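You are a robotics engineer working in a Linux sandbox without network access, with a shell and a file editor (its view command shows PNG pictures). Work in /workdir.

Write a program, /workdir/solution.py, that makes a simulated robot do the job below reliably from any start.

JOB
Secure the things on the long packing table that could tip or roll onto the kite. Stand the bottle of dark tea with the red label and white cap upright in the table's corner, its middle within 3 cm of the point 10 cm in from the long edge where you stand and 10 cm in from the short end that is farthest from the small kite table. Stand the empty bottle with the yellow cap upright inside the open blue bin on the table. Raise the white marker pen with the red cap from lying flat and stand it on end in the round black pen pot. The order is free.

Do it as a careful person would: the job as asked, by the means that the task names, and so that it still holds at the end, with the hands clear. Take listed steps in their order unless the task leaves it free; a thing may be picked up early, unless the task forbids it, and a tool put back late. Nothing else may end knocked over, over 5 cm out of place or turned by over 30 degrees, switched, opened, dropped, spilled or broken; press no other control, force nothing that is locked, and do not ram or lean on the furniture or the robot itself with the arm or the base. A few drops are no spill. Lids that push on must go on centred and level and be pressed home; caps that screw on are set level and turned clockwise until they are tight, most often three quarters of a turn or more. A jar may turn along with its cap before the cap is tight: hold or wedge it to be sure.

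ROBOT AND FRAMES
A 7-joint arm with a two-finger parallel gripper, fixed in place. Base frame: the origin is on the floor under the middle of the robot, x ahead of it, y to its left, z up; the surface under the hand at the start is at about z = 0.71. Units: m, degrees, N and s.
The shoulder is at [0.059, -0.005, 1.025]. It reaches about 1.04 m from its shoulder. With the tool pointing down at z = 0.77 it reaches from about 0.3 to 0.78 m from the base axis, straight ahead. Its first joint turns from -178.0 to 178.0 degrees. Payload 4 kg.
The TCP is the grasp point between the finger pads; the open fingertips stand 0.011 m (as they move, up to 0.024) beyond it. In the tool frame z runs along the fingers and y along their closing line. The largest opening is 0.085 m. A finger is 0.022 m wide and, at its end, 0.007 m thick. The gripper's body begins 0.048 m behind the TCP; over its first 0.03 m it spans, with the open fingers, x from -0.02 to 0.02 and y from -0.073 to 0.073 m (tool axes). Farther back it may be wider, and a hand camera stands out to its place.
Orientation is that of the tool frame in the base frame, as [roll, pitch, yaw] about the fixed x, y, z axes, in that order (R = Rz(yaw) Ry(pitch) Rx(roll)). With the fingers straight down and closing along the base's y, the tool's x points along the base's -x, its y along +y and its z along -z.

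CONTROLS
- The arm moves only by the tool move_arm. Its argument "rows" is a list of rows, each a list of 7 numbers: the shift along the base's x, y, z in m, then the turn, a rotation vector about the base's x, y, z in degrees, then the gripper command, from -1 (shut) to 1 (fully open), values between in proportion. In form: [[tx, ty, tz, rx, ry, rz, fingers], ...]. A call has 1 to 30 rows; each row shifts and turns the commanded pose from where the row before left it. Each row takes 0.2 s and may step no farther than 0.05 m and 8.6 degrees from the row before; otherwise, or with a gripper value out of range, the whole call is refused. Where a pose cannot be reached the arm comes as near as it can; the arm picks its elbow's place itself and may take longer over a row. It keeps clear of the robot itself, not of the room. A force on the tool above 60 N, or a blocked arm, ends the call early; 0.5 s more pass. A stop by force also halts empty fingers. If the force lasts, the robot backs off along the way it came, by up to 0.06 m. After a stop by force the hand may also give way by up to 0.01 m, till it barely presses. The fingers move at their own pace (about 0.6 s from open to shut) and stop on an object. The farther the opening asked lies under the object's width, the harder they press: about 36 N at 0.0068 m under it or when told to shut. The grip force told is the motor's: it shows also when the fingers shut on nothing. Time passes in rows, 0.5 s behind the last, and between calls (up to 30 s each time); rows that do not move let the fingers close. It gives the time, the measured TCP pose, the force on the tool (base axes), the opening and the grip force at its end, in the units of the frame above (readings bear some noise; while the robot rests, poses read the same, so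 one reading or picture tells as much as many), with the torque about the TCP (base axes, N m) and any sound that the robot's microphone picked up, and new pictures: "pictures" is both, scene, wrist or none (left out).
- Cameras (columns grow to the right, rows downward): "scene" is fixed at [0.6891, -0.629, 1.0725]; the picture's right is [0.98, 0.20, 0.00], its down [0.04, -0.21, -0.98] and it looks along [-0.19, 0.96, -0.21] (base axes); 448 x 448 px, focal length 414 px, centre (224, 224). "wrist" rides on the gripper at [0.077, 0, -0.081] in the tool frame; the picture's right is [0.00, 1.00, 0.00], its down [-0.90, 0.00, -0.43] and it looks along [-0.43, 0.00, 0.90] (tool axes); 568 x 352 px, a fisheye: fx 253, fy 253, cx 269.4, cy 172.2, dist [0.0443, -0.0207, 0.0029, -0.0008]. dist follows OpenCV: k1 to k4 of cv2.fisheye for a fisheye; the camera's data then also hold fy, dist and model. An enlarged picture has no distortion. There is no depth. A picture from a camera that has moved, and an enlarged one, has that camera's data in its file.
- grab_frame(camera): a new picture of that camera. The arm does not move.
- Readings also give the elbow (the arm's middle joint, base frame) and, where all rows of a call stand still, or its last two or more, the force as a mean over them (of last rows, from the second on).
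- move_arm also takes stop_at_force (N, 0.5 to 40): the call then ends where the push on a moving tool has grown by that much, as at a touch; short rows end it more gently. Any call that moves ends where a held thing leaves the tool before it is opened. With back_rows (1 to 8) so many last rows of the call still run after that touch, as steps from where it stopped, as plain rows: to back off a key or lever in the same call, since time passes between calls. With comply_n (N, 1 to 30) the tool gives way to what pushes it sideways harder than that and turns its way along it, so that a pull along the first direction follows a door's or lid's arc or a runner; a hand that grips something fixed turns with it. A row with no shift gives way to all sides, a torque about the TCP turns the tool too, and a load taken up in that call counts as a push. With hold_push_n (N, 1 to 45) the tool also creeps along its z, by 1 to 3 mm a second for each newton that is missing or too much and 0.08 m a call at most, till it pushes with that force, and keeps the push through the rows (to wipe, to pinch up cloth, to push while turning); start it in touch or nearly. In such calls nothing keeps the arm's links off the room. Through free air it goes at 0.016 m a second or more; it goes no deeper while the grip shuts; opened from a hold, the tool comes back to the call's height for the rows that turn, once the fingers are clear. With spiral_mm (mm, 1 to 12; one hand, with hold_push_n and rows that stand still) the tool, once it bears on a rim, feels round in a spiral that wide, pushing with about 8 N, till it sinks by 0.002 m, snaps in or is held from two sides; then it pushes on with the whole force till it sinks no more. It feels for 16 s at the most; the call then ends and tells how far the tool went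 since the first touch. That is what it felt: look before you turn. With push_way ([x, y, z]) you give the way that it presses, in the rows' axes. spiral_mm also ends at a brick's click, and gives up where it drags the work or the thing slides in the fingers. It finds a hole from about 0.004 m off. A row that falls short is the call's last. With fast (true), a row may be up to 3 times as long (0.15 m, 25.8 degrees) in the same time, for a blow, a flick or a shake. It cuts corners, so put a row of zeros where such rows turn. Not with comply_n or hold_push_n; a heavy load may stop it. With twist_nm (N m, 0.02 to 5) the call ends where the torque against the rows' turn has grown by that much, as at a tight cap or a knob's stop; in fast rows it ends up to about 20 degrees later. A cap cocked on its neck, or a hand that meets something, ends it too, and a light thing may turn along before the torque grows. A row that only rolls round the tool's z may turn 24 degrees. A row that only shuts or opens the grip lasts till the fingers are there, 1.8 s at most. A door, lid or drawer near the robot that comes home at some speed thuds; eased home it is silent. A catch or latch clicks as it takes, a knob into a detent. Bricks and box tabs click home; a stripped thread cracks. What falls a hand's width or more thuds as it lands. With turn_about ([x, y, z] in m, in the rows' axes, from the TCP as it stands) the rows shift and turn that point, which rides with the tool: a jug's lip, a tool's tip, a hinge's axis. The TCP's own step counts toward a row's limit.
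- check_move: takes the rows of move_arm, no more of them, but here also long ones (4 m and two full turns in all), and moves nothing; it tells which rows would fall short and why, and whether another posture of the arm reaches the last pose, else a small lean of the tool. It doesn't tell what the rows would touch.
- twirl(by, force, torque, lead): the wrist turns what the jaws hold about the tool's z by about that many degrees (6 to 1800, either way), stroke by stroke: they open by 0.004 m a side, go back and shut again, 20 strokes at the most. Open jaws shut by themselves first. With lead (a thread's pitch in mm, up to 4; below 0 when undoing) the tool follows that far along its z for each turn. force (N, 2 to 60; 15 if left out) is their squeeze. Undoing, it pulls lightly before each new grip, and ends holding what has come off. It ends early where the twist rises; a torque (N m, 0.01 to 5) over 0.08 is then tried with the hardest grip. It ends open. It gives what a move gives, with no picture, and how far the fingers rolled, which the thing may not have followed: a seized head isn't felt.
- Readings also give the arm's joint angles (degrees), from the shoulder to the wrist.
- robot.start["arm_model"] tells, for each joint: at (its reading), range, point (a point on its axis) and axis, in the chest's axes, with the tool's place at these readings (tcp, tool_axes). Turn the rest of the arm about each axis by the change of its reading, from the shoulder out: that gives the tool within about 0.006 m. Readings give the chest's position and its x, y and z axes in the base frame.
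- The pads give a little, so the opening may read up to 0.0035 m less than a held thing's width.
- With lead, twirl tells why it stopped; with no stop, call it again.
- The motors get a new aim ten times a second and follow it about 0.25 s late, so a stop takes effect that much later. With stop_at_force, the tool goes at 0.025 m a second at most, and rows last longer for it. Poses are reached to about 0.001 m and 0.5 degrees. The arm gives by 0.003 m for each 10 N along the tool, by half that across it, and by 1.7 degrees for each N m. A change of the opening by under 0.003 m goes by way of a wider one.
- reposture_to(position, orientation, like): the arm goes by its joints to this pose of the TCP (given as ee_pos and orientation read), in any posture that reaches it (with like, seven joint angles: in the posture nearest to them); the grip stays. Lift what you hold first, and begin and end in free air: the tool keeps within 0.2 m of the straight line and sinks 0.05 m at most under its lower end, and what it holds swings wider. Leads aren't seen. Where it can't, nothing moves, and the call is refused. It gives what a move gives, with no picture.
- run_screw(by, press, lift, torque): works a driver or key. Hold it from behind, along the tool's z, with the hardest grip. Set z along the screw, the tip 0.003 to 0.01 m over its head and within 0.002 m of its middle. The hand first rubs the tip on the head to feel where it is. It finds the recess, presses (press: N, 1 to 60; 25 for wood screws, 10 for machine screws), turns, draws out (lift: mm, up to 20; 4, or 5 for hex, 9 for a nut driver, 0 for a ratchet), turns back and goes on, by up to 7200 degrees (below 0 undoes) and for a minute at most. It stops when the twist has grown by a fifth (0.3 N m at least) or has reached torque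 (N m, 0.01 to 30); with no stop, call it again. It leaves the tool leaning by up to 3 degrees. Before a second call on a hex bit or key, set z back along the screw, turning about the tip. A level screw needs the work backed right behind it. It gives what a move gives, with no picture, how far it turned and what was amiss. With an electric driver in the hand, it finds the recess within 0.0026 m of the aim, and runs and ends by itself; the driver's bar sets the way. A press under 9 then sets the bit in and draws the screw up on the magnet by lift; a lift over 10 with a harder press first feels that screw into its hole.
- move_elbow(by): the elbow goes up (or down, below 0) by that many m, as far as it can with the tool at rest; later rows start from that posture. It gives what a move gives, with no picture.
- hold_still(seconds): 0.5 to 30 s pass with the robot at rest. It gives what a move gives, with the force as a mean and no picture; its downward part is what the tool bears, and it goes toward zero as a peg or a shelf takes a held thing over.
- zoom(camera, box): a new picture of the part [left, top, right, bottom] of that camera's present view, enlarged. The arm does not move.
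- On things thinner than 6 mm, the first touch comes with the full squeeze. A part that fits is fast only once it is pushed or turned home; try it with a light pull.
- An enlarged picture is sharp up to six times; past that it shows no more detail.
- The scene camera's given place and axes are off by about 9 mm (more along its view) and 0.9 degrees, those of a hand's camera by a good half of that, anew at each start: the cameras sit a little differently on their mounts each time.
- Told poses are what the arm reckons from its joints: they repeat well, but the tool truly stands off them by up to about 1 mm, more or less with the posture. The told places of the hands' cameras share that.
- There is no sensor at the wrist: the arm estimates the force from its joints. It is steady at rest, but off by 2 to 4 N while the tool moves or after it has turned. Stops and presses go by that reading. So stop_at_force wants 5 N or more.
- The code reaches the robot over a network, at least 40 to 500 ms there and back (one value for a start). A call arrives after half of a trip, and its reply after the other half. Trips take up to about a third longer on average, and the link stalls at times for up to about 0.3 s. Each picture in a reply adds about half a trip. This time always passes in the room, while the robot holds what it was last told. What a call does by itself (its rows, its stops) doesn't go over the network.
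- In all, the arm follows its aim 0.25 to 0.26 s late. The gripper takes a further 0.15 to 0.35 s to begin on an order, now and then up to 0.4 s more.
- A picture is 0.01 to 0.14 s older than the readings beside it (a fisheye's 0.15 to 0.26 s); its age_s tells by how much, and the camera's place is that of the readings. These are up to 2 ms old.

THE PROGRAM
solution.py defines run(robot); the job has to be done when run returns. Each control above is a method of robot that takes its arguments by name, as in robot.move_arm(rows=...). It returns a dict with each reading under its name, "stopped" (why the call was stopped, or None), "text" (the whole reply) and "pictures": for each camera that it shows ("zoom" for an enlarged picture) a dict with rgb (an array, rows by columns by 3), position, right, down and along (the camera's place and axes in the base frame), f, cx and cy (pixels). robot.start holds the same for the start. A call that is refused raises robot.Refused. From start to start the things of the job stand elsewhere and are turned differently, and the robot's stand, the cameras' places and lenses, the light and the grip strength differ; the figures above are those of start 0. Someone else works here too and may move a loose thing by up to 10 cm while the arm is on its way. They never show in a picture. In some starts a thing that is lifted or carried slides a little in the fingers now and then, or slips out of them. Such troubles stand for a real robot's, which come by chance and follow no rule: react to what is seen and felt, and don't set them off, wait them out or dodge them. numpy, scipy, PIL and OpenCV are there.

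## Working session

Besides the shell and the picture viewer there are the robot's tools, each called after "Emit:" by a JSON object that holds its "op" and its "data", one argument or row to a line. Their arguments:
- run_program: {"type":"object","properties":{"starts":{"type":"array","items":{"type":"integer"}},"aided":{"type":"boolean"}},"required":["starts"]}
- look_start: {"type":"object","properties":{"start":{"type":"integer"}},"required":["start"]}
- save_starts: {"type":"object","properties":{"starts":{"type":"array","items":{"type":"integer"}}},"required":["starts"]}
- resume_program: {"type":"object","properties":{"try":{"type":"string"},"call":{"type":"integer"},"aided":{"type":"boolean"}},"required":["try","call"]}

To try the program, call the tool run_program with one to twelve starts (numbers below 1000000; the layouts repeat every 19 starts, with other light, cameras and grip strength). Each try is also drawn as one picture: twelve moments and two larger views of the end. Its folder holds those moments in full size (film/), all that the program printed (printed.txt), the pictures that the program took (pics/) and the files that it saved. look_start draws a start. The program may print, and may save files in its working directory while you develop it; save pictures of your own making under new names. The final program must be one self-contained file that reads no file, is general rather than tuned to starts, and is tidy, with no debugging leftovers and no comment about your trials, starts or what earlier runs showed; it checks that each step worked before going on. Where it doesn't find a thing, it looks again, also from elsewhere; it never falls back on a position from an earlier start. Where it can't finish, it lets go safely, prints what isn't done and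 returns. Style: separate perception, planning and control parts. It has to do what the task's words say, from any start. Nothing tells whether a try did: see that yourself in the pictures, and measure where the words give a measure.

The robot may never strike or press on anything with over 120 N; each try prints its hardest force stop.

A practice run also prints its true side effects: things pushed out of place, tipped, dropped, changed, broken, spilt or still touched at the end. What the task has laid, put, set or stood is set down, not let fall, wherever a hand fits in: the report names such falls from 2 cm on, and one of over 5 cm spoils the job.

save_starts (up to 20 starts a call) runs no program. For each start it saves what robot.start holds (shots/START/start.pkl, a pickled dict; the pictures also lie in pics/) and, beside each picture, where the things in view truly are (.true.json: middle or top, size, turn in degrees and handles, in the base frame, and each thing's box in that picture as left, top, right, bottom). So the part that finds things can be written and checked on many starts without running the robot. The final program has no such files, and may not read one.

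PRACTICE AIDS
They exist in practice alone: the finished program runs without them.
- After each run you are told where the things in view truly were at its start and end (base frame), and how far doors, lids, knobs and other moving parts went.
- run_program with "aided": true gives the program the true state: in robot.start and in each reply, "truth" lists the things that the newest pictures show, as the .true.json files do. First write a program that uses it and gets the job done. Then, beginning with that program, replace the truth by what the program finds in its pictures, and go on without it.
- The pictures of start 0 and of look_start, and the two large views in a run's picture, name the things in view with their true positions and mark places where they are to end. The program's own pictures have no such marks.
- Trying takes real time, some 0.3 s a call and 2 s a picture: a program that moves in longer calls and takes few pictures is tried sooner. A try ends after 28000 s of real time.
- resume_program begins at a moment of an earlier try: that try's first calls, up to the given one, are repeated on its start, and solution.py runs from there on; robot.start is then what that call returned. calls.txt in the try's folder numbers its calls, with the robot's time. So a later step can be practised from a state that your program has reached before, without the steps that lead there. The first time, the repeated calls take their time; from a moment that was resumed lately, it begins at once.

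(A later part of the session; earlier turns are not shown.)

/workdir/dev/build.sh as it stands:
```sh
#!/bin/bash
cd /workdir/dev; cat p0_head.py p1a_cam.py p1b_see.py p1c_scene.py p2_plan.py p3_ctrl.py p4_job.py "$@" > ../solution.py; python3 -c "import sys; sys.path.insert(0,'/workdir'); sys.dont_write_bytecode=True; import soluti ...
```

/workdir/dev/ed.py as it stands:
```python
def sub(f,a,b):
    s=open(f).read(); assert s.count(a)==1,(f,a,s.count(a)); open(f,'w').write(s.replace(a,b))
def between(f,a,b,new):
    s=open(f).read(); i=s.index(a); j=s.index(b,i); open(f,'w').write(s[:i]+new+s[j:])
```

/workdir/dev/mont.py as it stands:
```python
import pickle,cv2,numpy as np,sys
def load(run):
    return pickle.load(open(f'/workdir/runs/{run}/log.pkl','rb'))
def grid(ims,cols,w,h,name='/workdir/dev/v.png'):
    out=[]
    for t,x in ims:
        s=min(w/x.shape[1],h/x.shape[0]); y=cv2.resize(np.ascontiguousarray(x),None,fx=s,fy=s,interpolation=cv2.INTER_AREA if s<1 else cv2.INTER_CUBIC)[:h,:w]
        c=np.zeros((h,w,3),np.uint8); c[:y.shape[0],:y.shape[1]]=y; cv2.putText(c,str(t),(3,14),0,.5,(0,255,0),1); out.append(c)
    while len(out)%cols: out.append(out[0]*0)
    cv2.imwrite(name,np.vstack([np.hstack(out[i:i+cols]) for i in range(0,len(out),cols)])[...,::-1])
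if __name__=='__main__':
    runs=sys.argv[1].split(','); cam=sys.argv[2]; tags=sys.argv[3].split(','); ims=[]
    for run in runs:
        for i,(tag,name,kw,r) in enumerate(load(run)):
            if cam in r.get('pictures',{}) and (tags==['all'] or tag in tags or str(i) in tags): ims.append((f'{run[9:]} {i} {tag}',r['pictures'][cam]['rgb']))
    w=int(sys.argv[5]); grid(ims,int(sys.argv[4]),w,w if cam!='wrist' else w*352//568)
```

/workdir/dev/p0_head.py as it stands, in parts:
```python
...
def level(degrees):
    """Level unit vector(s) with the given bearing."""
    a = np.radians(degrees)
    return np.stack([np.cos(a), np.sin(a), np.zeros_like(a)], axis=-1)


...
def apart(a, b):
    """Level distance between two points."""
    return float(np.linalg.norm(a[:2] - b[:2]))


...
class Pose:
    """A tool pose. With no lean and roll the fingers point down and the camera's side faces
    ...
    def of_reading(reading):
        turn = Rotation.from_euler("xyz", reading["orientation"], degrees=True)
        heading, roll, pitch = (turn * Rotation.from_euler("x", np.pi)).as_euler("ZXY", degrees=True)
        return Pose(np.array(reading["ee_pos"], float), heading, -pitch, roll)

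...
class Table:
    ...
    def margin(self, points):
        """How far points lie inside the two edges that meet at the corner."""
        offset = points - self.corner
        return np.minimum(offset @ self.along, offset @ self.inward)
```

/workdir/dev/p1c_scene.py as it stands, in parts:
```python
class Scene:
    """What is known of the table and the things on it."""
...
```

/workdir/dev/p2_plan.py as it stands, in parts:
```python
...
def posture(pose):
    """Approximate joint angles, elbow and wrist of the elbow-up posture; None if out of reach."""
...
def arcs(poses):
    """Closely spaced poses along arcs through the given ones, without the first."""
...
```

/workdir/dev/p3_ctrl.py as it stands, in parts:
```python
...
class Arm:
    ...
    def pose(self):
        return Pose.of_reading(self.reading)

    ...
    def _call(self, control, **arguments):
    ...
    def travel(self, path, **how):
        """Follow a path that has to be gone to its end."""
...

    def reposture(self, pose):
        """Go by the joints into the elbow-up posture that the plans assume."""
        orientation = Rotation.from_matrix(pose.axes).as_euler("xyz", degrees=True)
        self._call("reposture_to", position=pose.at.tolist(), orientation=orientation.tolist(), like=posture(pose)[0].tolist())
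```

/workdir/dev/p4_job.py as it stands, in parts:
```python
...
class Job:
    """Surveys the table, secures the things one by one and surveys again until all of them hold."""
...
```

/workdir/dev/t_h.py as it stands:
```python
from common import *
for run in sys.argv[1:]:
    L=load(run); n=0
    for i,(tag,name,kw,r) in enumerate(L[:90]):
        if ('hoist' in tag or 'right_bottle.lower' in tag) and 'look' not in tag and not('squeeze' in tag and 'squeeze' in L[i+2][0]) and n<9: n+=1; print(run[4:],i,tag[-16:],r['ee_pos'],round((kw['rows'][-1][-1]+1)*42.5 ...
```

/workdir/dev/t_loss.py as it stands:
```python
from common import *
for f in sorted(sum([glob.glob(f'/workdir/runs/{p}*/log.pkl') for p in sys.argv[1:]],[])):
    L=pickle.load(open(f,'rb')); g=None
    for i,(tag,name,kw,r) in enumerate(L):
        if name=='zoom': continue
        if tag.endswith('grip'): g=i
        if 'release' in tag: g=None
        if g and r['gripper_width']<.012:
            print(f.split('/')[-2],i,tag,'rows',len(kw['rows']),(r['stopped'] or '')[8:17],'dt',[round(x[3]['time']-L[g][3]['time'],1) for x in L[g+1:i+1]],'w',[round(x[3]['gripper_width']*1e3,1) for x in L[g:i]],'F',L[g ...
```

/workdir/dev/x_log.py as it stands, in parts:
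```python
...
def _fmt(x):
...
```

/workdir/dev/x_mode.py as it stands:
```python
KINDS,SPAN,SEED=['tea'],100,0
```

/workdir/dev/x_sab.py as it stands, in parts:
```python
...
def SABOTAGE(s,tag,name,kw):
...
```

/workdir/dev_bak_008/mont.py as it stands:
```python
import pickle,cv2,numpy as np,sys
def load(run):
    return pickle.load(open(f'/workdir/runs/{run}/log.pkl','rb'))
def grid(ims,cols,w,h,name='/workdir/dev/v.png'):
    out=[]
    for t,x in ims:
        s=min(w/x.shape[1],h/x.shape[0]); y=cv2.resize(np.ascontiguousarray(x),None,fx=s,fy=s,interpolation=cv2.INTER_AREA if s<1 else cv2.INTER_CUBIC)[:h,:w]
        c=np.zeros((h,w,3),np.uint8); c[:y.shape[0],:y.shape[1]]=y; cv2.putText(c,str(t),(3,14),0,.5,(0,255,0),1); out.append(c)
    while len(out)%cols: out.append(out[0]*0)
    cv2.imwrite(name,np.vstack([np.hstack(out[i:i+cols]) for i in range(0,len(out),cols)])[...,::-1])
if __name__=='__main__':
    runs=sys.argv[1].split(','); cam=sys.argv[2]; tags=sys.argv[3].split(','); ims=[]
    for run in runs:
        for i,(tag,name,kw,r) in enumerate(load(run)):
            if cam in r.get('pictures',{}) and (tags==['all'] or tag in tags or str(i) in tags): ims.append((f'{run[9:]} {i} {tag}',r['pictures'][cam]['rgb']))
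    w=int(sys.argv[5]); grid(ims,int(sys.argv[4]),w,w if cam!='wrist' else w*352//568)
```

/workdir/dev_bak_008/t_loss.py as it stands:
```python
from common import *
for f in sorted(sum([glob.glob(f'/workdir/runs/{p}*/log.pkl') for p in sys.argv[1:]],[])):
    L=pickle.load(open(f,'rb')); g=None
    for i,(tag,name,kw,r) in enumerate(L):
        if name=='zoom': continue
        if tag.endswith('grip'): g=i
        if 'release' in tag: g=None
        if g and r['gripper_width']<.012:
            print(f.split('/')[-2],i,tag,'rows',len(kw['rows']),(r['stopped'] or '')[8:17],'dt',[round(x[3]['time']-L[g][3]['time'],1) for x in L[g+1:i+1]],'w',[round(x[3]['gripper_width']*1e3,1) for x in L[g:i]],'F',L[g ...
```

```bash
cd /workdir/runs; for s in 1 2 4 6 10 11; do echo == $s; grep -E "plan_righting|plan_body|free_stand|Looking|hoist.*left|right_bottle.*(left|thud|crack)" 022_start$s/out.txt | cut -c1-140; done; grep -B4 -A2 refused 022_start6/out.txt | cut -c1-150; grep -E "pot@" 022_start10/out.txt | tail -12 | cut -c1-120; cd ../dev; python3 - <<'E'
from common import *
from common import _fmt
L=load('022_start6')
for i in range(13,24): 
    r=L[i][3]
    if L[i][1]!='zoom': print(i,L[i][0][-30:],_fmt(Pose.of_reading(r)),r.get('joint angles',r.get('joint_angles')))
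E
python3 t_h.py 022_start11 | cut -c1-130
```

```text
== 1
31 t84 right_bottle>plan_righting (GP[0.388, 0.61, 0.75]/t-127l0r0 [0.4818, 0.4083, 0.712] -30)
Looking again, since the tea bottle is no longer between the fingers.
== 2
31 t101 right_bottle>plan_righting (GP[0.403, 0.48, 0.749]/t-23l-20r0 [0.2464, 0.3822, 0.712] -60)
== 4
31 t79 right_bottle>plan_righting (GP[0.507, 0.452, 0.75]/t152l10r0 [0.3033, 0.4044, 0.712] 0)
== 6
31 t76 right_bottle>plan_righting (GP[0.51, 0.386, 0.75]/t-31l-20r0 [0.2711, 0.3579, 0.712] -30)
Looking again, since the robot refused a move (it found no way there; nothing moved).
== 10
31 t83 right_bottle>plan_righting (GP[0.558, 0.377, 0.75]/t151l10r0 [0.357, 0.3451, 0.712] -30)
== 11
31 t89 right_bottle>plan_righting None
31 t89 hoist_bottle>plan_body_grasp GP[0.523, 0.26, 0.751]/t-17l0r0
   [call 41 _knock_then_work.right_bottle.hoist_bottle.take.grip.squeeze t 112.6 stopped in row 1: the held thing left the too  [0.5222, 0.2
51 t133 hoist_bottle>plan_free_stand P[0.339, 0.466, 0.82]/t-75l90r0
Looking again, since the tea bottle is no longer between the fingers.
   [call 90 _knock_then_work.pot_pen.feel_toward t 211.9 stopped in row 17: the force on the tool chan  [0.3411, 0.5056, 0.8408] 0.0168 [-1.7, -0.4, 0
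90 t212 pot_pen>feel_toward 0.002
91 t213 still_there>refine standing (0.784 pot@[0.329, 0.512, 0.759])
97 t223 leave_in_pot>pen_in_pot (0.729 pen@[0.323, 0.515, 0.783])
Looking again, since the robot refused a move (it found no way there; nothing moved).
108 t247 survey>find bin (0.816 bin@[0.738, 0.084, 0.773]/b42e0)
108 t247 survey>find pot (0.414 pot@[0.325, 0.514, 0.759])
13 t25 survey>find pot (0.563 pot@[0.413, 0.431, 0.759])
27 t69 survey>find pot (0.555 pot@[0.413, 0.432, 0.759])
42 t116 notice_moves>search pot standing (0.778 pot@[0.382, 0.478, 0.759])
75 t194 update>refine standing (0.731 pot@[0.382, 0.478, 0.759])
75 t194 update>find pot (0.732 pot@[0.382, 0.478, 0.759])
75 t194 inspect>confirm pot pot@[0.382, 0.478, 0.759]
85 t214 update>refine standing (0.776 pot@[0.384, 0.478, 0.759])
85 t214 update>find pot (0.776 pot@[0.384, 0.478, 0.759])
85 t214 hover_over_pot>confirm pot pot@[0.384, 0.478, 0.759]
91 t229 still_there>refine standing (0.660 pot@[0.376, 0.48, 0.759])
106 t263 survey>find pot (0.462 pot@[0.382, 0.478, 0.759])
14 _knock_then_work.go_to.travel P[0.262, 0.333, 1.004]/t-4l10r-0 [71.1, 6.8, 13.2, 108.4, -0.9, 55.1, -2.8]
15 _knock_then_work P[0.262, 0.333, 0.943]/t-3l10r-0 [72.6, 11.5, 16.0, 115.8, -4.1, 43.1, 0.9]
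16 _knock_then_work P[0.357, 0.362, 0.944]/t4l10r0 [62.6, 21.2, 17.5, 101.9, -10.7, 48.6, 14.5]
17 _knock_then_work P[0.357, 0.363, 1.025]/t5l10r-0 [63.4, 16.1, 17.8, 92.9, -7.1, 61.7, 11.5]
18 _knock_then_work P[0.357, 0.363, 1.024]/t5l10r-0 [63.4, 16.2, 17.8, 92.9, -7.2, 61.7, 11.5]
19 ock_then_work.survey.tour.rise P[0.357, 0.363, 1.16]/t5l10r-0 [62.1, 13.9, 17.0, 70.9, -5.6, 85.7, 9.4]
20 hen_work.survey.tour.reposture P[0.445, 0.269, 1.25]/t0l25r0 [34.9, 5.0, 0.3, 69.1, -0.3, 80.9, 0.4]
21 _knock_then_work.survey.tour P[0.445, 0.269, 1.25]/t0l25r0 [34.9, 5.0, 0.3, 69.1, -0.3, 80.9, 0.4]
22 k_then_work.survey.tour.travel P[0.615, 0.078, 1.2]/t55l25r0 [-2.2, 27.2, 5.1, 47.8, -25.8, 95.1, 64.8]
23 _knock_then_work.survey.tour P[0.615, 0.079, 1.2]/t55l25r0 [-2.1, 27.2, 5.2, 47.9, -25.8, 95.1, 64.7]
start11 32 ake.go_to.travel [0.5225, 0.2606, 0.8302] 80.0 0.08 0.1 [3.2, -5.4, -1.3]  
start11 34 take.feel_toward [0.5228, 0.2609, 0.7422] 80.0 0.08 0.0 [-1.3, -0.2, 0.2]  
start11 49 ake.grip.squeeze [0.5219, 0.2607, 0.7477] 54.0 0.0568 15.9 [0.7, -1.7, -0.6]  
start11 50 ake.grip.squeeze [0.5219, 0.2607, 0.7477] 54.0 0.0568 16.0 [-0.2, -0.4, -0.3]  
start11 51 st_bottle.travel [0.522, 0.2609, 0.9171] 54.0 0.0568 15.2 [0.6, 0.6, -5.7]  
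start11 52 tle.go_to.travel [0.3383, 0.4658, 0.8494] 54.0 0.0568 15.4 [1.6, 1.5, -3.3]  
start11 53 ower.feel_toward [0.3389, 0.4657, 0.8232] 54.0 0.0568 15.4 [-0.5, -2.6, -2.7]   the force on the tool
```

```bash
cd /workdir/dev; python3 - <<'E'
from common import *
from common import _fmt
L=load('022_start6')
for i in range(96,102): 
    r=L[i][3]
    if L[i][1]!='zoom': print(i,L[i][0][-30:],_fmt(Pose.of_reading(r)),r.get('joint angles',r.get('joint_angles')),r['time'])
print()
L=load('022_start11')
for i in range(53,58): 
    r=L[i][3]; print(i,L[i][0][-30:],_fmt(Pose.of_reading(r)),r['gripper_width'],r.get('heard'))
E
python3 t_loss.py 022 | cut -c1-200; grep -n "refus" ../runs/022_start6/calls.txt; sed -n 97,102p ../runs/022_start6/calls.txt
```

```text
96 ve_in_pot.look_at.go_to.travel P[0.222, 0.508, 0.968]/t-70l30r0 [125.5, 45.6, 67.5, 87.2, -15.8, 59.2, -61.8] 222.5
97 _pen.leave_in_pot.look_at.look P[0.222, 0.508, 0.968]/t-70l30r0 [125.4, 45.6, 67.5, 87.1, -15.8, 59.3, -61.8] 223.2
98 ock_then_work.survey.tour.rise P[0.222, 0.507, 1.16]/t-70l30r0 [122.3, 38.5, 76.3, 60.3, -13.4, 88.6, -55.9] 226.3
99 _knock_then_work.withdraw.rise P[0.223, 0.507, 1.16]/t-70l30r0 [122.2, 38.5, 76.3, 60.3, -13.4, 88.6, -55.9] 227.5
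100 ock_then_work.survey.tour.rise P[0.223, 0.507, 1.16]/t-70l30r0 [122.2, 38.5, 76.3, 60.3, -13.4, 88.6, -55.9] 228.7
101 hen_work.survey.tour.reposture P[0.445, 0.27, 1.25]/t-0l25r0 [37.1, 5.2, 2.8, 68.7, -0.6, 81.4, 0.4] 233.3

53 right_bottle.lower.feel_toward P[0.339, 0.466, 0.823]/t-75l90r0 0.0568 None
54 _bottle.leave_standing.release P[0.339, 0.466, 0.823]/t-75l90r0 0.0757 None
55 _bottle.leave_standing.release P[0.281, 0.482, 0.824]/t-81l90r0 0.0757 None
56 e.inspect.look_at.go_to.travel P[0.292, 0.467, 1.065]/t-64l10r0 0.0852 None
57 ht_bottle.inspect.look_at.look P[0.292, 0.467, 1.065]/t-64l10r0 0.0852 None
022_start1 48 _knock_then_work.move_bottle.travel rows 5  dt [1.9] w [30.7] F 32.0 z 0.9708 lean 0 0 None
022_start11 106 _knock_then_work.move_bottle.travel rows 5  dt [1.7] w [30.8] F 44.4 z 0.9698 lean 0 0 None
97 223.2 s move_arm
98 226.3 s move_arm
99 227.5 s move_arm
100 228.7 s move_arm
101 233.3 s reposture_to
102 234.5 s move_arm
```

```bash
cd /workdir/dev && python3 - <<'E'
from ed import *
s=open('p3_ctrl.py').read()
a=s.index('    def reposture(')
s=s[:a]+'''    def reposture(self, pose):
        """Go to a pose high above the table, if possible in the elbow-up posture that the plans assume."""
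        orientation = Rotation.from_matrix(pose.axes).as_euler("xyz", degrees=True).tolist()
        try:
            self._call("reposture_to", position=pose.at.tolist(), orientation=orientation, like=posture(pose)[0].tolist())
        except Setback:
            self.travel(arcs([self.pose, pose]))
'''
open('p3_ctrl.py','w').write(s)
E
cat > x_shift.py <<'E'

# dev only: make the program's belief about the containers wrong, as if they had been moved
_C={'pen':0,'bin':0}
def _rng(job,k): return np.random.default_rng(int(job.robot.start['pictures']['wrist']['f']*1000)+SEED+k)
def _shift(job,kind,k):
    rng=_rng(job,k); t=job.scene.things[kind]
    for _ in range(99):
        d=rng.uniform(.03,.1)*level(rng.uniform(0,360))
        if job.scene.table.margin(t.foot+d)>.05: break
    job.scene.things[kind]=replace(t,foot=t.foot+d); print('   SABOTAGE shift',kind,np.round(d,3))
_chp=Job.check_held_pen
def _chp2(self,*a):
    _C['pen']+=1; r=_chp(self,*a)
    if _C['pen']==2: _shift(self,'pot',0)
    return r
Job.check_held_pen=_chp2
_take=Job.take; _nm=Scene.notice_moves; _lower=Job.lower
def _take2(self,kind,g):
    r=_take(self,kind,g)
    if kind=='empty' and not _C['bin']:
        _C['bin']=1; _C['job']=self; _C['late']=_rng(self,5).random()<.5; _shift(self,'bin',1)
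    return r
def _nm2(self,*a):
    if _C['bin']==1 and (_C['late'] or apart(_C['job'].arm.pose.at,self.things['bin'].foot)>.03): return
    if _C['bin']==1: _C['bin']=2
    return _nm(self,*a)
def _lower2(self,p):
    if _C['bin']==1: _C['bin']=2
    return _lower(self,p)
Job.take=_take2; Scene.notice_moves=_nm2; Job.lower=_lower2
E
echo "SEED=0" > x_mode.py; ./build.sh x_log.py x_shift.py x_mode.py
```

```text
ok 3.13.1
```

Emit:
{"op": "run_program", "data": {
  "starts": [3,5,12,13,14,16],
  "aided": true
}}

```text
start 3: the program ran to its end; ended at 411 s after 167 calls; force stops 0; side effects: pen pot tipped; pen pot was pushed out of place; picture: runs/023_start3/film.png
truly, at the start (base frame, m): empty bottle middle [0.308, 0.554, 0.823], turned 67.0 degrees; packing table front top [0.643, 0.134, 0.71], turned -45.0 degrees; empty bottle middle [0.532, 0.322, 0.823], turned 116.0 degrees; parts bin top [0.704, 0.149, 0.714], turned -44.0 degrees; marker pen middle [0.641, 0.432, 0.719], turned -37.0 degrees; pen pot middle [0.238, 0.405, 0.759], turned -59.0 degrees; lid middle [0.532, 0.322, 0.932], turned 116.0 degrees
truly, at the end (base frame, m): empty bottle middle [0.162, 0.569, 0.823], turned 81.0 degrees; packing table front top [0.643, 0.134, 0.71], turned -45.0 degrees; empty bottle middle [0.711, 0.205, 0.827], turned 99.0 degrees; marker pen middle [0.286, 0.406, 0.777], turned 145.0 degrees; pen pot middle [-0.245, 1.639, 0.04], turned 104.0 degrees; lid middle [0.162, 0.569, 0.932], turned 81.0 degrees
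Looking again, since the pen pot was not seen where it was expected.
The pen pot was not found.
Not done: stand the marker pen in the pen pot.

start 5: the program ran to its end; ended at 496 s after 212 calls; force stops 0; side effects: parts bin was pushed out of place; picture: runs/023_start5/film.png
truly, at the start (base frame, m): empty bottle middle [0.461, 0.42, 0.823], turned 85.0 degrees; packing table front top [0.679, 0.029, 0.71], turned -45.0 degrees; empty bottle middle [0.497, 0.185, 0.823], turned -14.0 degrees; marker pen middle [0.556, 0.369, 0.719], turned 70.0 degrees; pen pot middle [0.273, 0.311, 0.759], turned 56.0 degrees; lid middle [0.497, 0.185, 0.932], turned -14.0 degrees; lid middle [0.461, 0.42, 0.932], turned 85.0 degrees
truly, at the end (base frame, m): empty bottle middle [0.201, 0.466, 0.823], turned 111.0 degrees; packing table front top [0.679, 0.029, 0.71], turned -45.0 degrees; empty bottle middle [0.732, 0.119, 0.827], turned -24.0 degrees; parts bin top [0.741, 0.112, 0.714], turned -97.0 degrees; marker pen middle [0.281, 0.27, 0.781], turned -47.0 degrees; pen pot middle [0.272, 0.272, 0.759], turned 85.0 degrees; lid middle [0.201, 0.466, 0.932], turned 111.0 degrees
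Looking again, since the marker pen is no longer between the fingers.
Looking again, since the marker pen was not seen in the pot.
Looking again, since the marker pen did not go into the pot.
Both bottles and the pen stand in their places.

start 12: the program ran to its end; ended at 466 s after 191 calls; force stops 0; side effects: parts bin was pushed out of place; picture: runs/023_start12/film.png
truly, at the start (base frame, m): empty bottle middle [0.315, 0.337, 0.823], turned 151.0 degrees; empty bottle middle [0.483, 0.282, 0.823], turned -160.0 degrees; marker pen middle [0.495, 0.454, 0.719], turned 102.0 degrees; pen pot middle [0.297, 0.523, 0.759], turned -160.0 degrees; lid middle [0.315, 0.337, 0.932], turned 151.0 degrees; lid middle [0.483, 0.282, 0.932], turned -160.0 degrees
truly, at the end (base frame, m): empty bottle middle [0.161, 0.5, 0.823], turned 179.0 degrees; packing table front top [0.643, 0.064, 0.71], turned -45.0 degrees; empty bottle middle [0.606, 0.123, 0.827], turned 179.0 degrees; marker pen middle [0.306, 0.524, 0.776], turned 161.0 degrees; pen pot middle [0.297, 0.523, 0.759], turned -160.0 degrees; lid middle [0.161, 0.5, 0.932], turned 179.0 degrees
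Looking again, since the arm fell short of its aim.
Looking again, since the marker pen was not seen in the pot.
Looking again, since the marker pen is no longer where it was.
Looking again, since the marker pen is no longer where it was.
Both bottles and the pen stand in their places.

start 13: the program ran to its end; ended at 303 s after 117 calls; force stops 0; side effects: parts bin was pushed out of place; picture: runs/023_start13/film.png
truly, at the start (base frame, m): empty bottle middle [0.504, 0.144, 0.823], turned 79.0 degrees; packing table front top [0.679, 0.099, 0.71], turned -45.0 degrees; empty bottle middle [0.462, 0.273, 0.823], turned -129.0 degrees; marker pen middle [0.476, 0.482, 0.719], turned 5.0 degrees; pen pot middle [0.308, 0.436, 0.759], turned -69.0 degrees; lid middle [0.504, 0.144, 0.932], turned 79.0 degrees; lid middle [0.462, 0.273, 0.932], turned -129.0 degrees; bin marked CLIPS middle [0.739, 0.107, 0.772], turned 31.0 degrees
truly, at the end (base frame, m): empty bottle middle [0.196, 0.538, 0.823], turned 136.0 degrees; empty bottle middle [0.719, 0.19, 0.827], turned -150.0 degrees; parts bin top [0.69, 0.189, 0.714], turned 31.0 degrees; marker pen middle [0.306, 0.447, 0.775], turned -34.0 degrees; pen pot middle [0.302, 0.452, 0.759], turned -67.0 degrees; lid middle [0.196, 0.538, 0.932], turned 136.0 degrees
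Looking again, since the marker pen was not seen in the pot.
Both bottles and the pen stand in their places.

start 14: the program ran to its end; ended at 406 s after 154 calls; force stops 0; side effects: parts bin was pushed out of place; pen pot was pushed out of place; picture: runs/023_start14/film.png
truly, at the start (base frame, m): empty bottle middle [0.294, 0.467, 0.823], turned -37.0 degrees; packing table front top [0.679, 0.17, 0.71], turned -45.0 degrees; empty bottle middle [0.595, 0.369, 0.823], turned -173.0 degrees; parts bin top [0.731, 0.044, 0.714], turned 53.0 degrees; marker pen middle [0.533, 0.586, 0.719], turned 142.0 degrees; pen pot middle [0.448, 0.365, 0.759], turned -53.0 degrees; lid middle [0.595, 0.369, 0.932], turned -173.0 degrees; lid middle [0.294, 0.467, 0.932], turned -37.0 degrees
truly, at the end (base frame, m): empty bottle middle [0.198, 0.607, 0.823], turned -23.0 degrees; packing table front top [0.679, 0.17, 0.71], turned -45.0 degrees; empty bottle middle [0.756, 0.115, 0.827], turned 164.0 degrees; marker pen middle [0.397, 0.433, 0.776], turned -170.0 degrees; pen pot middle [0.401, 0.435, 0.759], turned -36.0 degrees; lid middle [0.198, 0.607, 0.932], turned -23.0 degrees
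Looking again, since the hand found no room to grasp the marker pen.
Looking again, since the hand found no room to grasp the marker pen.
Both bottles and the pen stand in their places.

start 16: the program ran to its end; ended at 375 s after 143 calls; force stops 0; side effects: parts bin was pushed out of place; picture: runs/023_start16/film.png
truly, at the start (base frame, m): empty bottle middle [0.36, 0.328, 0.823], turned -155.0 degrees; packing table front top [0.714, 0.064, 0.71], turned -45.0 degrees; empty bottle middle [0.537, 0.193, 0.823], turned -163.0 degrees; parts bin top [0.712, 0.024, 0.714], turned -109.0 degrees; marker pen middle [0.596, 0.41, 0.719], turned 42.0 degrees; pen pot middle [0.425, 0.46, 0.759], turned -28.0 degrees; lid middle [0.537, 0.193, 0.932], turned -163.0 degrees; lid middle [0.36, 0.328, 0.932], turned -155.0 degrees; bin marked CLIPS middle [0.712, 0.024, 0.772], turned -109.0 degrees
truly, at the end (base frame, m): empty bottle middle [0.235, 0.498, 0.823], turned -134.0 degrees; packing table front top [0.714, 0.064, 0.71], turned -45.0 degrees; empty bottle middle [0.725, 0.079, 0.827], turned -173.0 degrees; parts bin top [0.743, 0.076, 0.714], turned -112.0 degrees; marker pen middle [0.446, 0.414, 0.777], turned -48.0 degrees; pen pot middle [0.425, 0.46, 0.759], turned -28.0 degrees; lid middle [0.725, 0.079, 0.936], turned -173.0 degrees; lid middle [0.235, 0.498, 0.932], turned -134.0 degrees
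Looking again, since the tea bottle is no longer between the fingers.
Looking again, since the hand found no room to grasp the marker pen.
Both bottles and the pen stand in their places.
```

```bash
cd /workdir/dev; cat > t_mv.py <<'E'
from common import *
from common import _fmt
import re
for f in sorted(glob.glob(f'/workdir/runs/{sys.argv[1]}*')):
    run=f.split('/')[-1]; L=load(run); last={}; print('==',run,re.findall(r'SABOTAGE (.*)',open(f+'/out.txt').read()))
    for i,(tag,name,kw,r) in enumerate(L):
        for t in r.get('truth',[]):
            if t['name'] in('pen pot','parts bin','bin marked CLIPS'):
                k='pot' if 'pot' in t['name'] else 'bin'; p=np.array(t.get('centre',t.get('top')))
                if k in last and apart(p,last[k][1])>.008: print('  ',k,'moved',np.round(p-last[k][1],3)[:2],'tilt',t.get('tilt'),'calls',last[k][0],i,tag[-40:],_fmt(Pose.of_reading(r)) if 'ee_pos' in r else '')
                last[k]=(i,p)
E
python3 t_mv.py 023 | cut -c1-170; for s in 3 5 12 13; do grep -A7 "shift pot" ../runs/023_start$s/out.txt | grep -v "\[call" | cut -c1-110; done
```

```text
== 023_start12 ['shift bin [0.008 0.053 0.   ]', 'shift pot [ 0.022 -0.047  0.   ]']
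   bin moved [-0.012  0.05 ] tilt None calls 24 25 withdraw.put_back P[0.481, 0.285, 0.943]/t-0l4r-1
== 023_start13 ['shift bin [0.008 0.053 0.   ]', 'shift pot [ 0.022 -0.047  0.   ]']
   bin moved [-0.049  0.082] tilt None calls 23 24 move_bottle.travel P[0.744, 0.164, 0.97]/t-0l15r0
   pot moved [-0.001  0.012] tilt 0 calls 47 48 pot_pen.leave_in_pot.release P[0.31, 0.39, 0.822]/t118l-81r0
== 023_start14 ['shift bin [0.008 0.053 0.   ]', 'shift pot [ 0.022 -0.047  0.   ]']
   bin moved [0.043 0.035] tilt None calls 37 38 move_bottle.travel P[0.729, 0.104, 0.969]/t0l15r0
   pot moved [-0.001  0.008] tilt 0 calls 128 129 pot_pen._take2.take.grip P[0.457, 0.317, 0.834]/t134l-46r-10
   pot moved [-0.045  0.062] tilt 0 calls 131 132 pot_pen.hover_over_pot.go_to.travel P[0.439, 0.436, 0.958]/t130l-20r0
== 023_start16 ['shift bin [0.008 0.053 0.   ]', 'shift pot [ 0.022 -0.047  0.   ]']
   bin moved [0.031 0.052] tilt 0 calls 23 24 move_bottle.travel P[0.72, 0.075, 0.968]/t-0l15r0
== 023_start3 ['shift bin [0.008 0.053 0.   ]', 'shift pot [ 0.052 -0.     0.   ]']
   pot moved [-0.022  0.   ] tilt 0 calls 80 81 pot_pen.hover_over_pot.go_to.travel P[0.239, 0.475, 0.956]/t101l-20r-0
   pot moved [ 0.019 -0.043] tilt 1 calls 82 83 pot_pen.hover_over_pot.go_to.travel P[0.204, 0.407, 0.956]/t104l-48r0
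   pot moved [-0.095 -0.031] tilt 72 calls 89 90 pot_pen.hover_over_pot.go_to.travel P[0.225, 0.366, 0.956]/t103l-49r-0
   pot moved [-0.154  0.332] tilt 91 calls 90 91 hover_over_pot._chp2.check_held_pen.look P[0.225, 0.365, 0.956]/t103l-49r-0
   pot moved [-0.088  0.374] tilt 90 calls 91 92 pot_pen.hover_over_pot.go_to.travel P[0.225, 0.366, 0.956]/t103l-51r-0
   pot moved [-0.123  0.513] tilt 90 calls 92 93 pot_pen.feel_toward P[0.225, 0.365, 0.893]/t103l-51r-0
   pot moved [-0.021  0.089] tilt 90 calls 93 94 pot_pen.feel_toward P[0.225, 0.366, 0.86]/t103l-50r-0
== 023_start5 ['shift bin [0.008 0.053 0.   ]', 'shift pot [ 0.052 -0.     0.   ]']
   bin moved [0.016 0.06 ] tilt None calls 23 24 move_bottle.travel P[0.731, 0.106, 0.969]/t0l15r0
   pot moved [-0.027  0.   ] tilt 0 calls 104 105 pot_pen.hover_over_pot.go_to.travel P[0.283, 0.382, 0.955]/t101l-20r-0
   pot moved [ 0.007 -0.019] tilt 0 calls 106 107 pot_pen.hover_over_pot.go_to.travel P[0.231, 0.315, 0.955]/t103l-59r0
   pot moved [-0.01   0.025] tilt 0 calls 113 114 pot_pen.hover_over_pot.go_to.travel P[0.25, 0.384, 0.954]/t101l-20r-0
   pot moved [ 0.02  -0.028] tilt 0 calls 115 116 pot_pen.hover_over_pot.go_to.travel P[0.227, 0.321, 0.955]/t102l-60r0
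   pot moved [ 0.009 -0.013] tilt 0 calls 123 124 pot_pen.hover_over_pot.go_to.travel P[0.247, 0.295, 0.956]/t103l-58r-0
   pot moved [-0.032  0.041] tilt 0 calls 130 131 withdraw.put_back P[0.241, 0.37, 0.955]/t101l-31r-0
   pot moved [ 0.033 -0.044] tilt 0 calls 131 132 withdraw.put_back P[0.231, 0.316, 0.89]/t102l-60r0
   SABOTAGE shift pot [ 0.052 -0.     0.   ]
57 t141 pose_in_pot>plan_stand (0.000 P[0.308, 0.395, 0.835]/t-88l-51r-0)
60 t152 pot_pen>feel_toward -0.003
61 t153 still_there>refine standing (0.393 pot@[0.28, 0.404, 0.759])
65 t161 notice_moves>search pot standing (0.592 pot@[0.239, 0.405, 0.759])
67 t165 leave_in_pot>pen_in_pot (0.503 pen@[0.288, 0.409, 0.787]/b116e-85)
67 t165 next_step>plan_order (pen)
   SABOTAGE shift pot [ 0.052 -0.     0.   ]
64 t153 pose_in_pot>plan_stand (0.001 P[0.314, 0.326, 0.84]/t73l-43r-0)
67 t163 pot_pen>feel_toward -0.001
68 t164 still_there>refine standing (0.323 pot@[0.309, 0.316, 0.759])
72 t171 notice_moves>search pot standing (0.674 pot@[0.272, 0.311, 0.759])
74 t174 leave_in_pot>pen_in_pot (0.086 pen@[0.268, 0.312, 0.793]/b-153e48)
Looking again, since the marker pen was not seen in the pot.
   SABOTAGE shift pot [ 0.022 -0.047  0.   ]
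68 t168 pose_in_pot>plan_stand (0.008 P[0.301, 0.485, 0.836]/t88l-51r-0)
71 t179 pot_pen>feel_toward -0.004
72 t180 still_there>refine standing (0.379 pot@[0.309, 0.498, 0.759])
76 t187 notice_moves>search pot standing (0.716 pot@[0.296, 0.523, 0.759])
78 t190 leave_in_pot>pen_in_pot (0.088 pen@[0.304, 0.517, 0.779]/b103e44)
Looking again, since the marker pen was not seen in the pot.
   SABOTAGE shift pot [ 0.022 -0.047  0.   ]
43 t114 pose_in_pot>plan_stand (0.762 P[0.309, 0.39, 0.83]/t118l-81r-0)
46 t125 pot_pen>feel_toward -0.007
51 t136 notice_moves>search pot standing (0.777 pot@[0.303, 0.448, 0.759])
53 t139 leave_in_pot>pen_in_pot (0.181 pen@[0.307, 0.436, 0.752]/b-107e-61)
Looking again, since the marker pen was not seen in the pot.
62 t165 survey>find bin (0.632 bin@[0.688, 0.194, 0.772]/b120e0)
62 t165 survey>find pot (0.419 pot@[0.302, 0.45, 0.759])
```

```bash
cd /workdir/dev && ls && wc -l p*.py && cat build.sh && cat p0_head.py
```

```text
an0.py
build.sh
chk.py
common.py
ed.py
layouts.pkl
m_scene0.png
m_scene1.png
m_wrist0.png
m_wrist1.png
mc1.txt
mc2.txt
mont.py
mounts.pkl
old
p0_head.py
p1a_cam.py
p1b_see.py
p1c_scene.py
p2_plan.py
p3_ctrl.py
p4_job.py
q.py
t_ax.py
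t_bin.py
t_cal.py
t_carve.py
t_close.py
t_close2.py
t_col.py
t_h.py
t_hp.py
t_hp2.py
t_lean.py
t_lie.py
t_loss.py
t_mc.py
t_milk.py
t_mv.py
t_plan.py
t_prof.py
t_see.py
t_slide.py
t_sw.py
t_taper.py
t_v.py
t_zf.py
v.png
x_aided.py
x_knock.py
x_log.py
x_mode.py
x_sab.py
x_shift.py
  217 p0_head.py
  133 p1a_cam.py
  359 p1b_see.py
   72 p1c_scene.py
  439 p2_plan.py
  152 p3_ctrl.py
  333 p4_job.py
 1705 total
#!/bin/bash
cd /workdir/dev; cat p0_head.py p1a_cam.py p1b_see.py p1c_scene.py p2_plan.py p3_ctrl.py p4_job.py "$@" > ../solution.py; python3 -c "import sys; sys.path.insert(0,'/workdir'); sys.dont_write_bytecode=True; import solution; print('ok',sys.version[:6])"
"""Secure the tea bottle, the empty bottle and the marker pen on the packing table."""
import functools
import itertools
from dataclasses import dataclass, replace

import cv2
import numpy as np
from scipy import ndimage, optimize
from scipy.spatial import cKDTree
from scipy.spatial.transform import Rotation

UP = np.array([0.0, 0.0, 1.0])

# Sizes of the things (m).
BOTTLE_HEIGHT, BOTTLE_RADIUS = 0.229, 0.032
CAP_HEIGHT, CAP_RADIUS = 0.014, 0.0155
PEN_LENGTH, PEN_RADIUS = 0.135, 0.009
POT_HEIGHT, POT_RADIUS, POT_FLOOR = 0.098, 0.040, 0.004
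BIN_LENGTH, BIN_WIDTH, BIN_HEIGHT, BIN_FLOOR = 0.235, 0.150, 0.125, 0.004
BIN_TAPER = np.array([0.012, 0.012, 0.0])
CORNER_INSET = 0.10

# Outlines of the round things: (distance from the foot, radius).
BOTTLE_OUTLINE = ((0.0, BOTTLE_RADIUS), (0.172, BOTTLE_RADIUS), (0.19, 0.028), (0.21, CAP_RADIUS), (BOTTLE_HEIGHT, CAP_RADIUS))
OUTLINES = {
    "tea": BOTTLE_OUTLINE,
    "empty": BOTTLE_OUTLINE,
    "pen": ((0.0, PEN_RADIUS), (PEN_LENGTH, PEN_RADIUS)),
    "pot": ((0.0, POT_RADIUS), (POT_HEIGHT, POT_RADIUS)),
}

# The robot (m).
SHOULDER = np.array([0.06, 0.0, 1.025])
UPPER_ARM, FOREARM, WRIST_TO_TCP = 0.4208, 0.3143, 0.3095
FULL_OPENING = 0.085
CAMERA_IN_TOOL = np.array([0.077, 0.0, -0.081])
PAD_IN_TOOL = np.array([0.0, 0.0, 0.018])
NOMINAL_TABLE_Z = 0.71

# Handling (m).
BACK_OFF = 0.06
CARRY_GAP = 0.03
PEN_GRIP, PEN_OPENING = 0.021, 0.042
PEN_HOVER = POT_HEIGHT + 0.02

# The squeeze on a bottle's thin wall (N); caps and the pen bear the full grip.
BODY_SQUEEZE = {"tea": 14.0, "empty": 9.0}

STEPS = {
    "tea": "stand the tea bottle in the table's corner",
    "empty": "stand the empty bottle in the blue bin",
    "pen": "stand the marker pen in the pen pot",
}
BOTTLES = ("tea", "empty")
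CONTAINERS = {"empty": "bin", "pen": "pot"}
NAMES = {"bin": "blue bin", "pot": "pen pot", "tea": "tea bottle", "empty": "empty bottle", "pen": "marker pen"}


# ======================================================================================
# Geometry
# ======================================================================================

def wrap(degrees):
    return (degrees + 180.0) % 360.0 - 180.0


def unit(v):
    return v / np.linalg.norm(v, axis=-1, keepdims=True)


def level(degrees):
    """Level unit vector(s) with the given bearing."""
    a = np.radians(degrees)
    return np.stack([np.cos(a), np.sin(a), np.zeros_like(a)], axis=-1)


def bearing(v):
    return float(np.degrees(np.arctan2(v[1], v[0])))


def azimuth(point):
    """Bearing of a point as seen from the shoulder."""
    return bearing(point[:2] - SHOULDER[:2])


def apart(a, b):
    """Level distance between two points."""
    return float(np.linalg.norm(a[:2] - b[:2]))


def at_height(point, z):
    return np.array([point[0], point[1], z])


def angle_between(a, b):
    return float(np.degrees(np.arccos(np.clip(unit(a) @ unit(b), -1.0, 1.0))))


@dataclass(frozen=True)
class Pose:
    """A tool pose. With no lean and roll the fingers point down and the camera's side faces
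    `heading`; `lean` swings the fingers toward the heading, `roll` turns the tool about it."""
    at: np.ndarray
    heading: float
    lean: float = 0.0
    roll: float = 0.0

    @staticmethod
    def of_reading(reading):
        turn = Rotation.from_euler("xyz", reading["orientation"], degrees=True)
        heading, roll, pitch = (turn * Rotation.from_euler("x", np.pi)).as_euler("ZXY", degrees=True)
        return Pose(np.array(reading["ee_pos"], float), heading, -pitch, roll)

    @property
    def axes(self):
        turn = Rotation.from_euler("ZXY", [self.heading, self.roll, -self.lean], degrees=True)
        return turn.as_matrix() * [1.0, -1.0, -1.0]

    @property
    def twist(self):
        """Heading relative to the arm; the last joint has its stop where this is 180 degrees."""
        return wrap(self.heading - azimuth(self.at))

    def shifted(self, by):
        return replace(self, at=self.at + by)

    def advanced(self, by):
        """The pose shifted along the fingers."""
        return self.shifted(by * self.axes[:, 2])


@dataclass(frozen=True)
class Thing:
    """A thing's place: the middle of its foot and its axis (for the bin, its long side)."""
    kind: str
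    foot: np.ndarray
    axis: np.ndarray

    @property
    def length(self):
        return OUTLINES[self.kind][-1][0]

    @property
    def head(self):
        return self.foot + self.length * self.axis

    @property
    def middle(self):
        return self.foot + UP * BIN_HEIGHT / 2 if self.kind == "bin" else (self.foot + self.head) / 2

    @property
    def upright(self):
        return self.axis[2] > 0.99

    @property
    def elevation(self):
        return 90.0 - angle_between(self.axis, UP)

    @property
    def reversed(self):
        return Thing(self.kind, self.head, -self.axis)

    def radius_at(self, distance):
        """The radius at a distance from the foot."""
        return np.interp(distance, *np.transpose(OUTLINES[self.kind]))

    def surface(self):
        """Points on the thing's walls, about a centimetre apart."""
        if self.kind == "bin":
            along, across = np.linspace(-0.5, 0.5, 21), np.linspace(-0.5, 0.5, 14)
            ring = np.array([(a, s) for a in along for s in (-0.5, 0.5)] + [(s, a) for a in across for s in (-0.5, 0.5)])
            ring = ring * [BIN_LENGTH, BIN_WIDTH] @ [self.axis, np.cross(UP, self.axis)]
            return np.concatenate([self.foot + ring + z * UP for z in np.linspace(0, BIN_HEIGHT, 7)])
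        steps = np.linspace(0, self.length, int(self.length / 0.014) + 2)
        return np.concatenate([circle(self.foot + s * self.axis, self.axis, self.radius_at(s), 16) for s in steps])


def in_tool(thing, pose):
    return Thing(thing.kind, (thing.foot - pose.at) @ pose.axes, thing.axis @ pose.axes)


def in_room(load, pose):
    return Thing(load.kind, pose.at + pose.axes @ load.foot, pose.axes @ load.axis)


def over_bin(point, box):
    """Whether a point lies well within the bin's walls, seen from above."""
    offset = np.abs([box.axis, np.cross(UP, box.axis)] @ (point - box.foot))
    return bool(np.all(offset < np.array([BIN_LENGTH, BIN_WIDTH]) / 2 - 0.015))


def circle(centre, normal, radius, count):
    u = unit(np.cross(normal, UP if abs(normal[2]) < 0.9 else [0.0, -1.0, 0.0]))
    a = np.linspace(0, 2 * np.pi, count, endpoint=False)[:, None]
    return centre + radius * (np.cos(a) * u + np.sin(a) * np.cross(normal, u))


@dataclass(frozen=True)
class Table:
    """The table top: the corner of the job, the way along the near edge and the way inward."""
    corner: np.ndarray
    along: np.ndarray
    inward: np.ndarray

    @property
    def z(self):
        return float(self.corner[2])

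    @property
    def corner_spot(self):
        return self.corner + CORNER_INSET * (self.along + self.inward)

    def margin(self, points):
        """How far points lie inside the two edges that meet at the corner."""
        offset = points - self.corner
        return np.minimum(offset @ self.along, offset @ self.inward)
```

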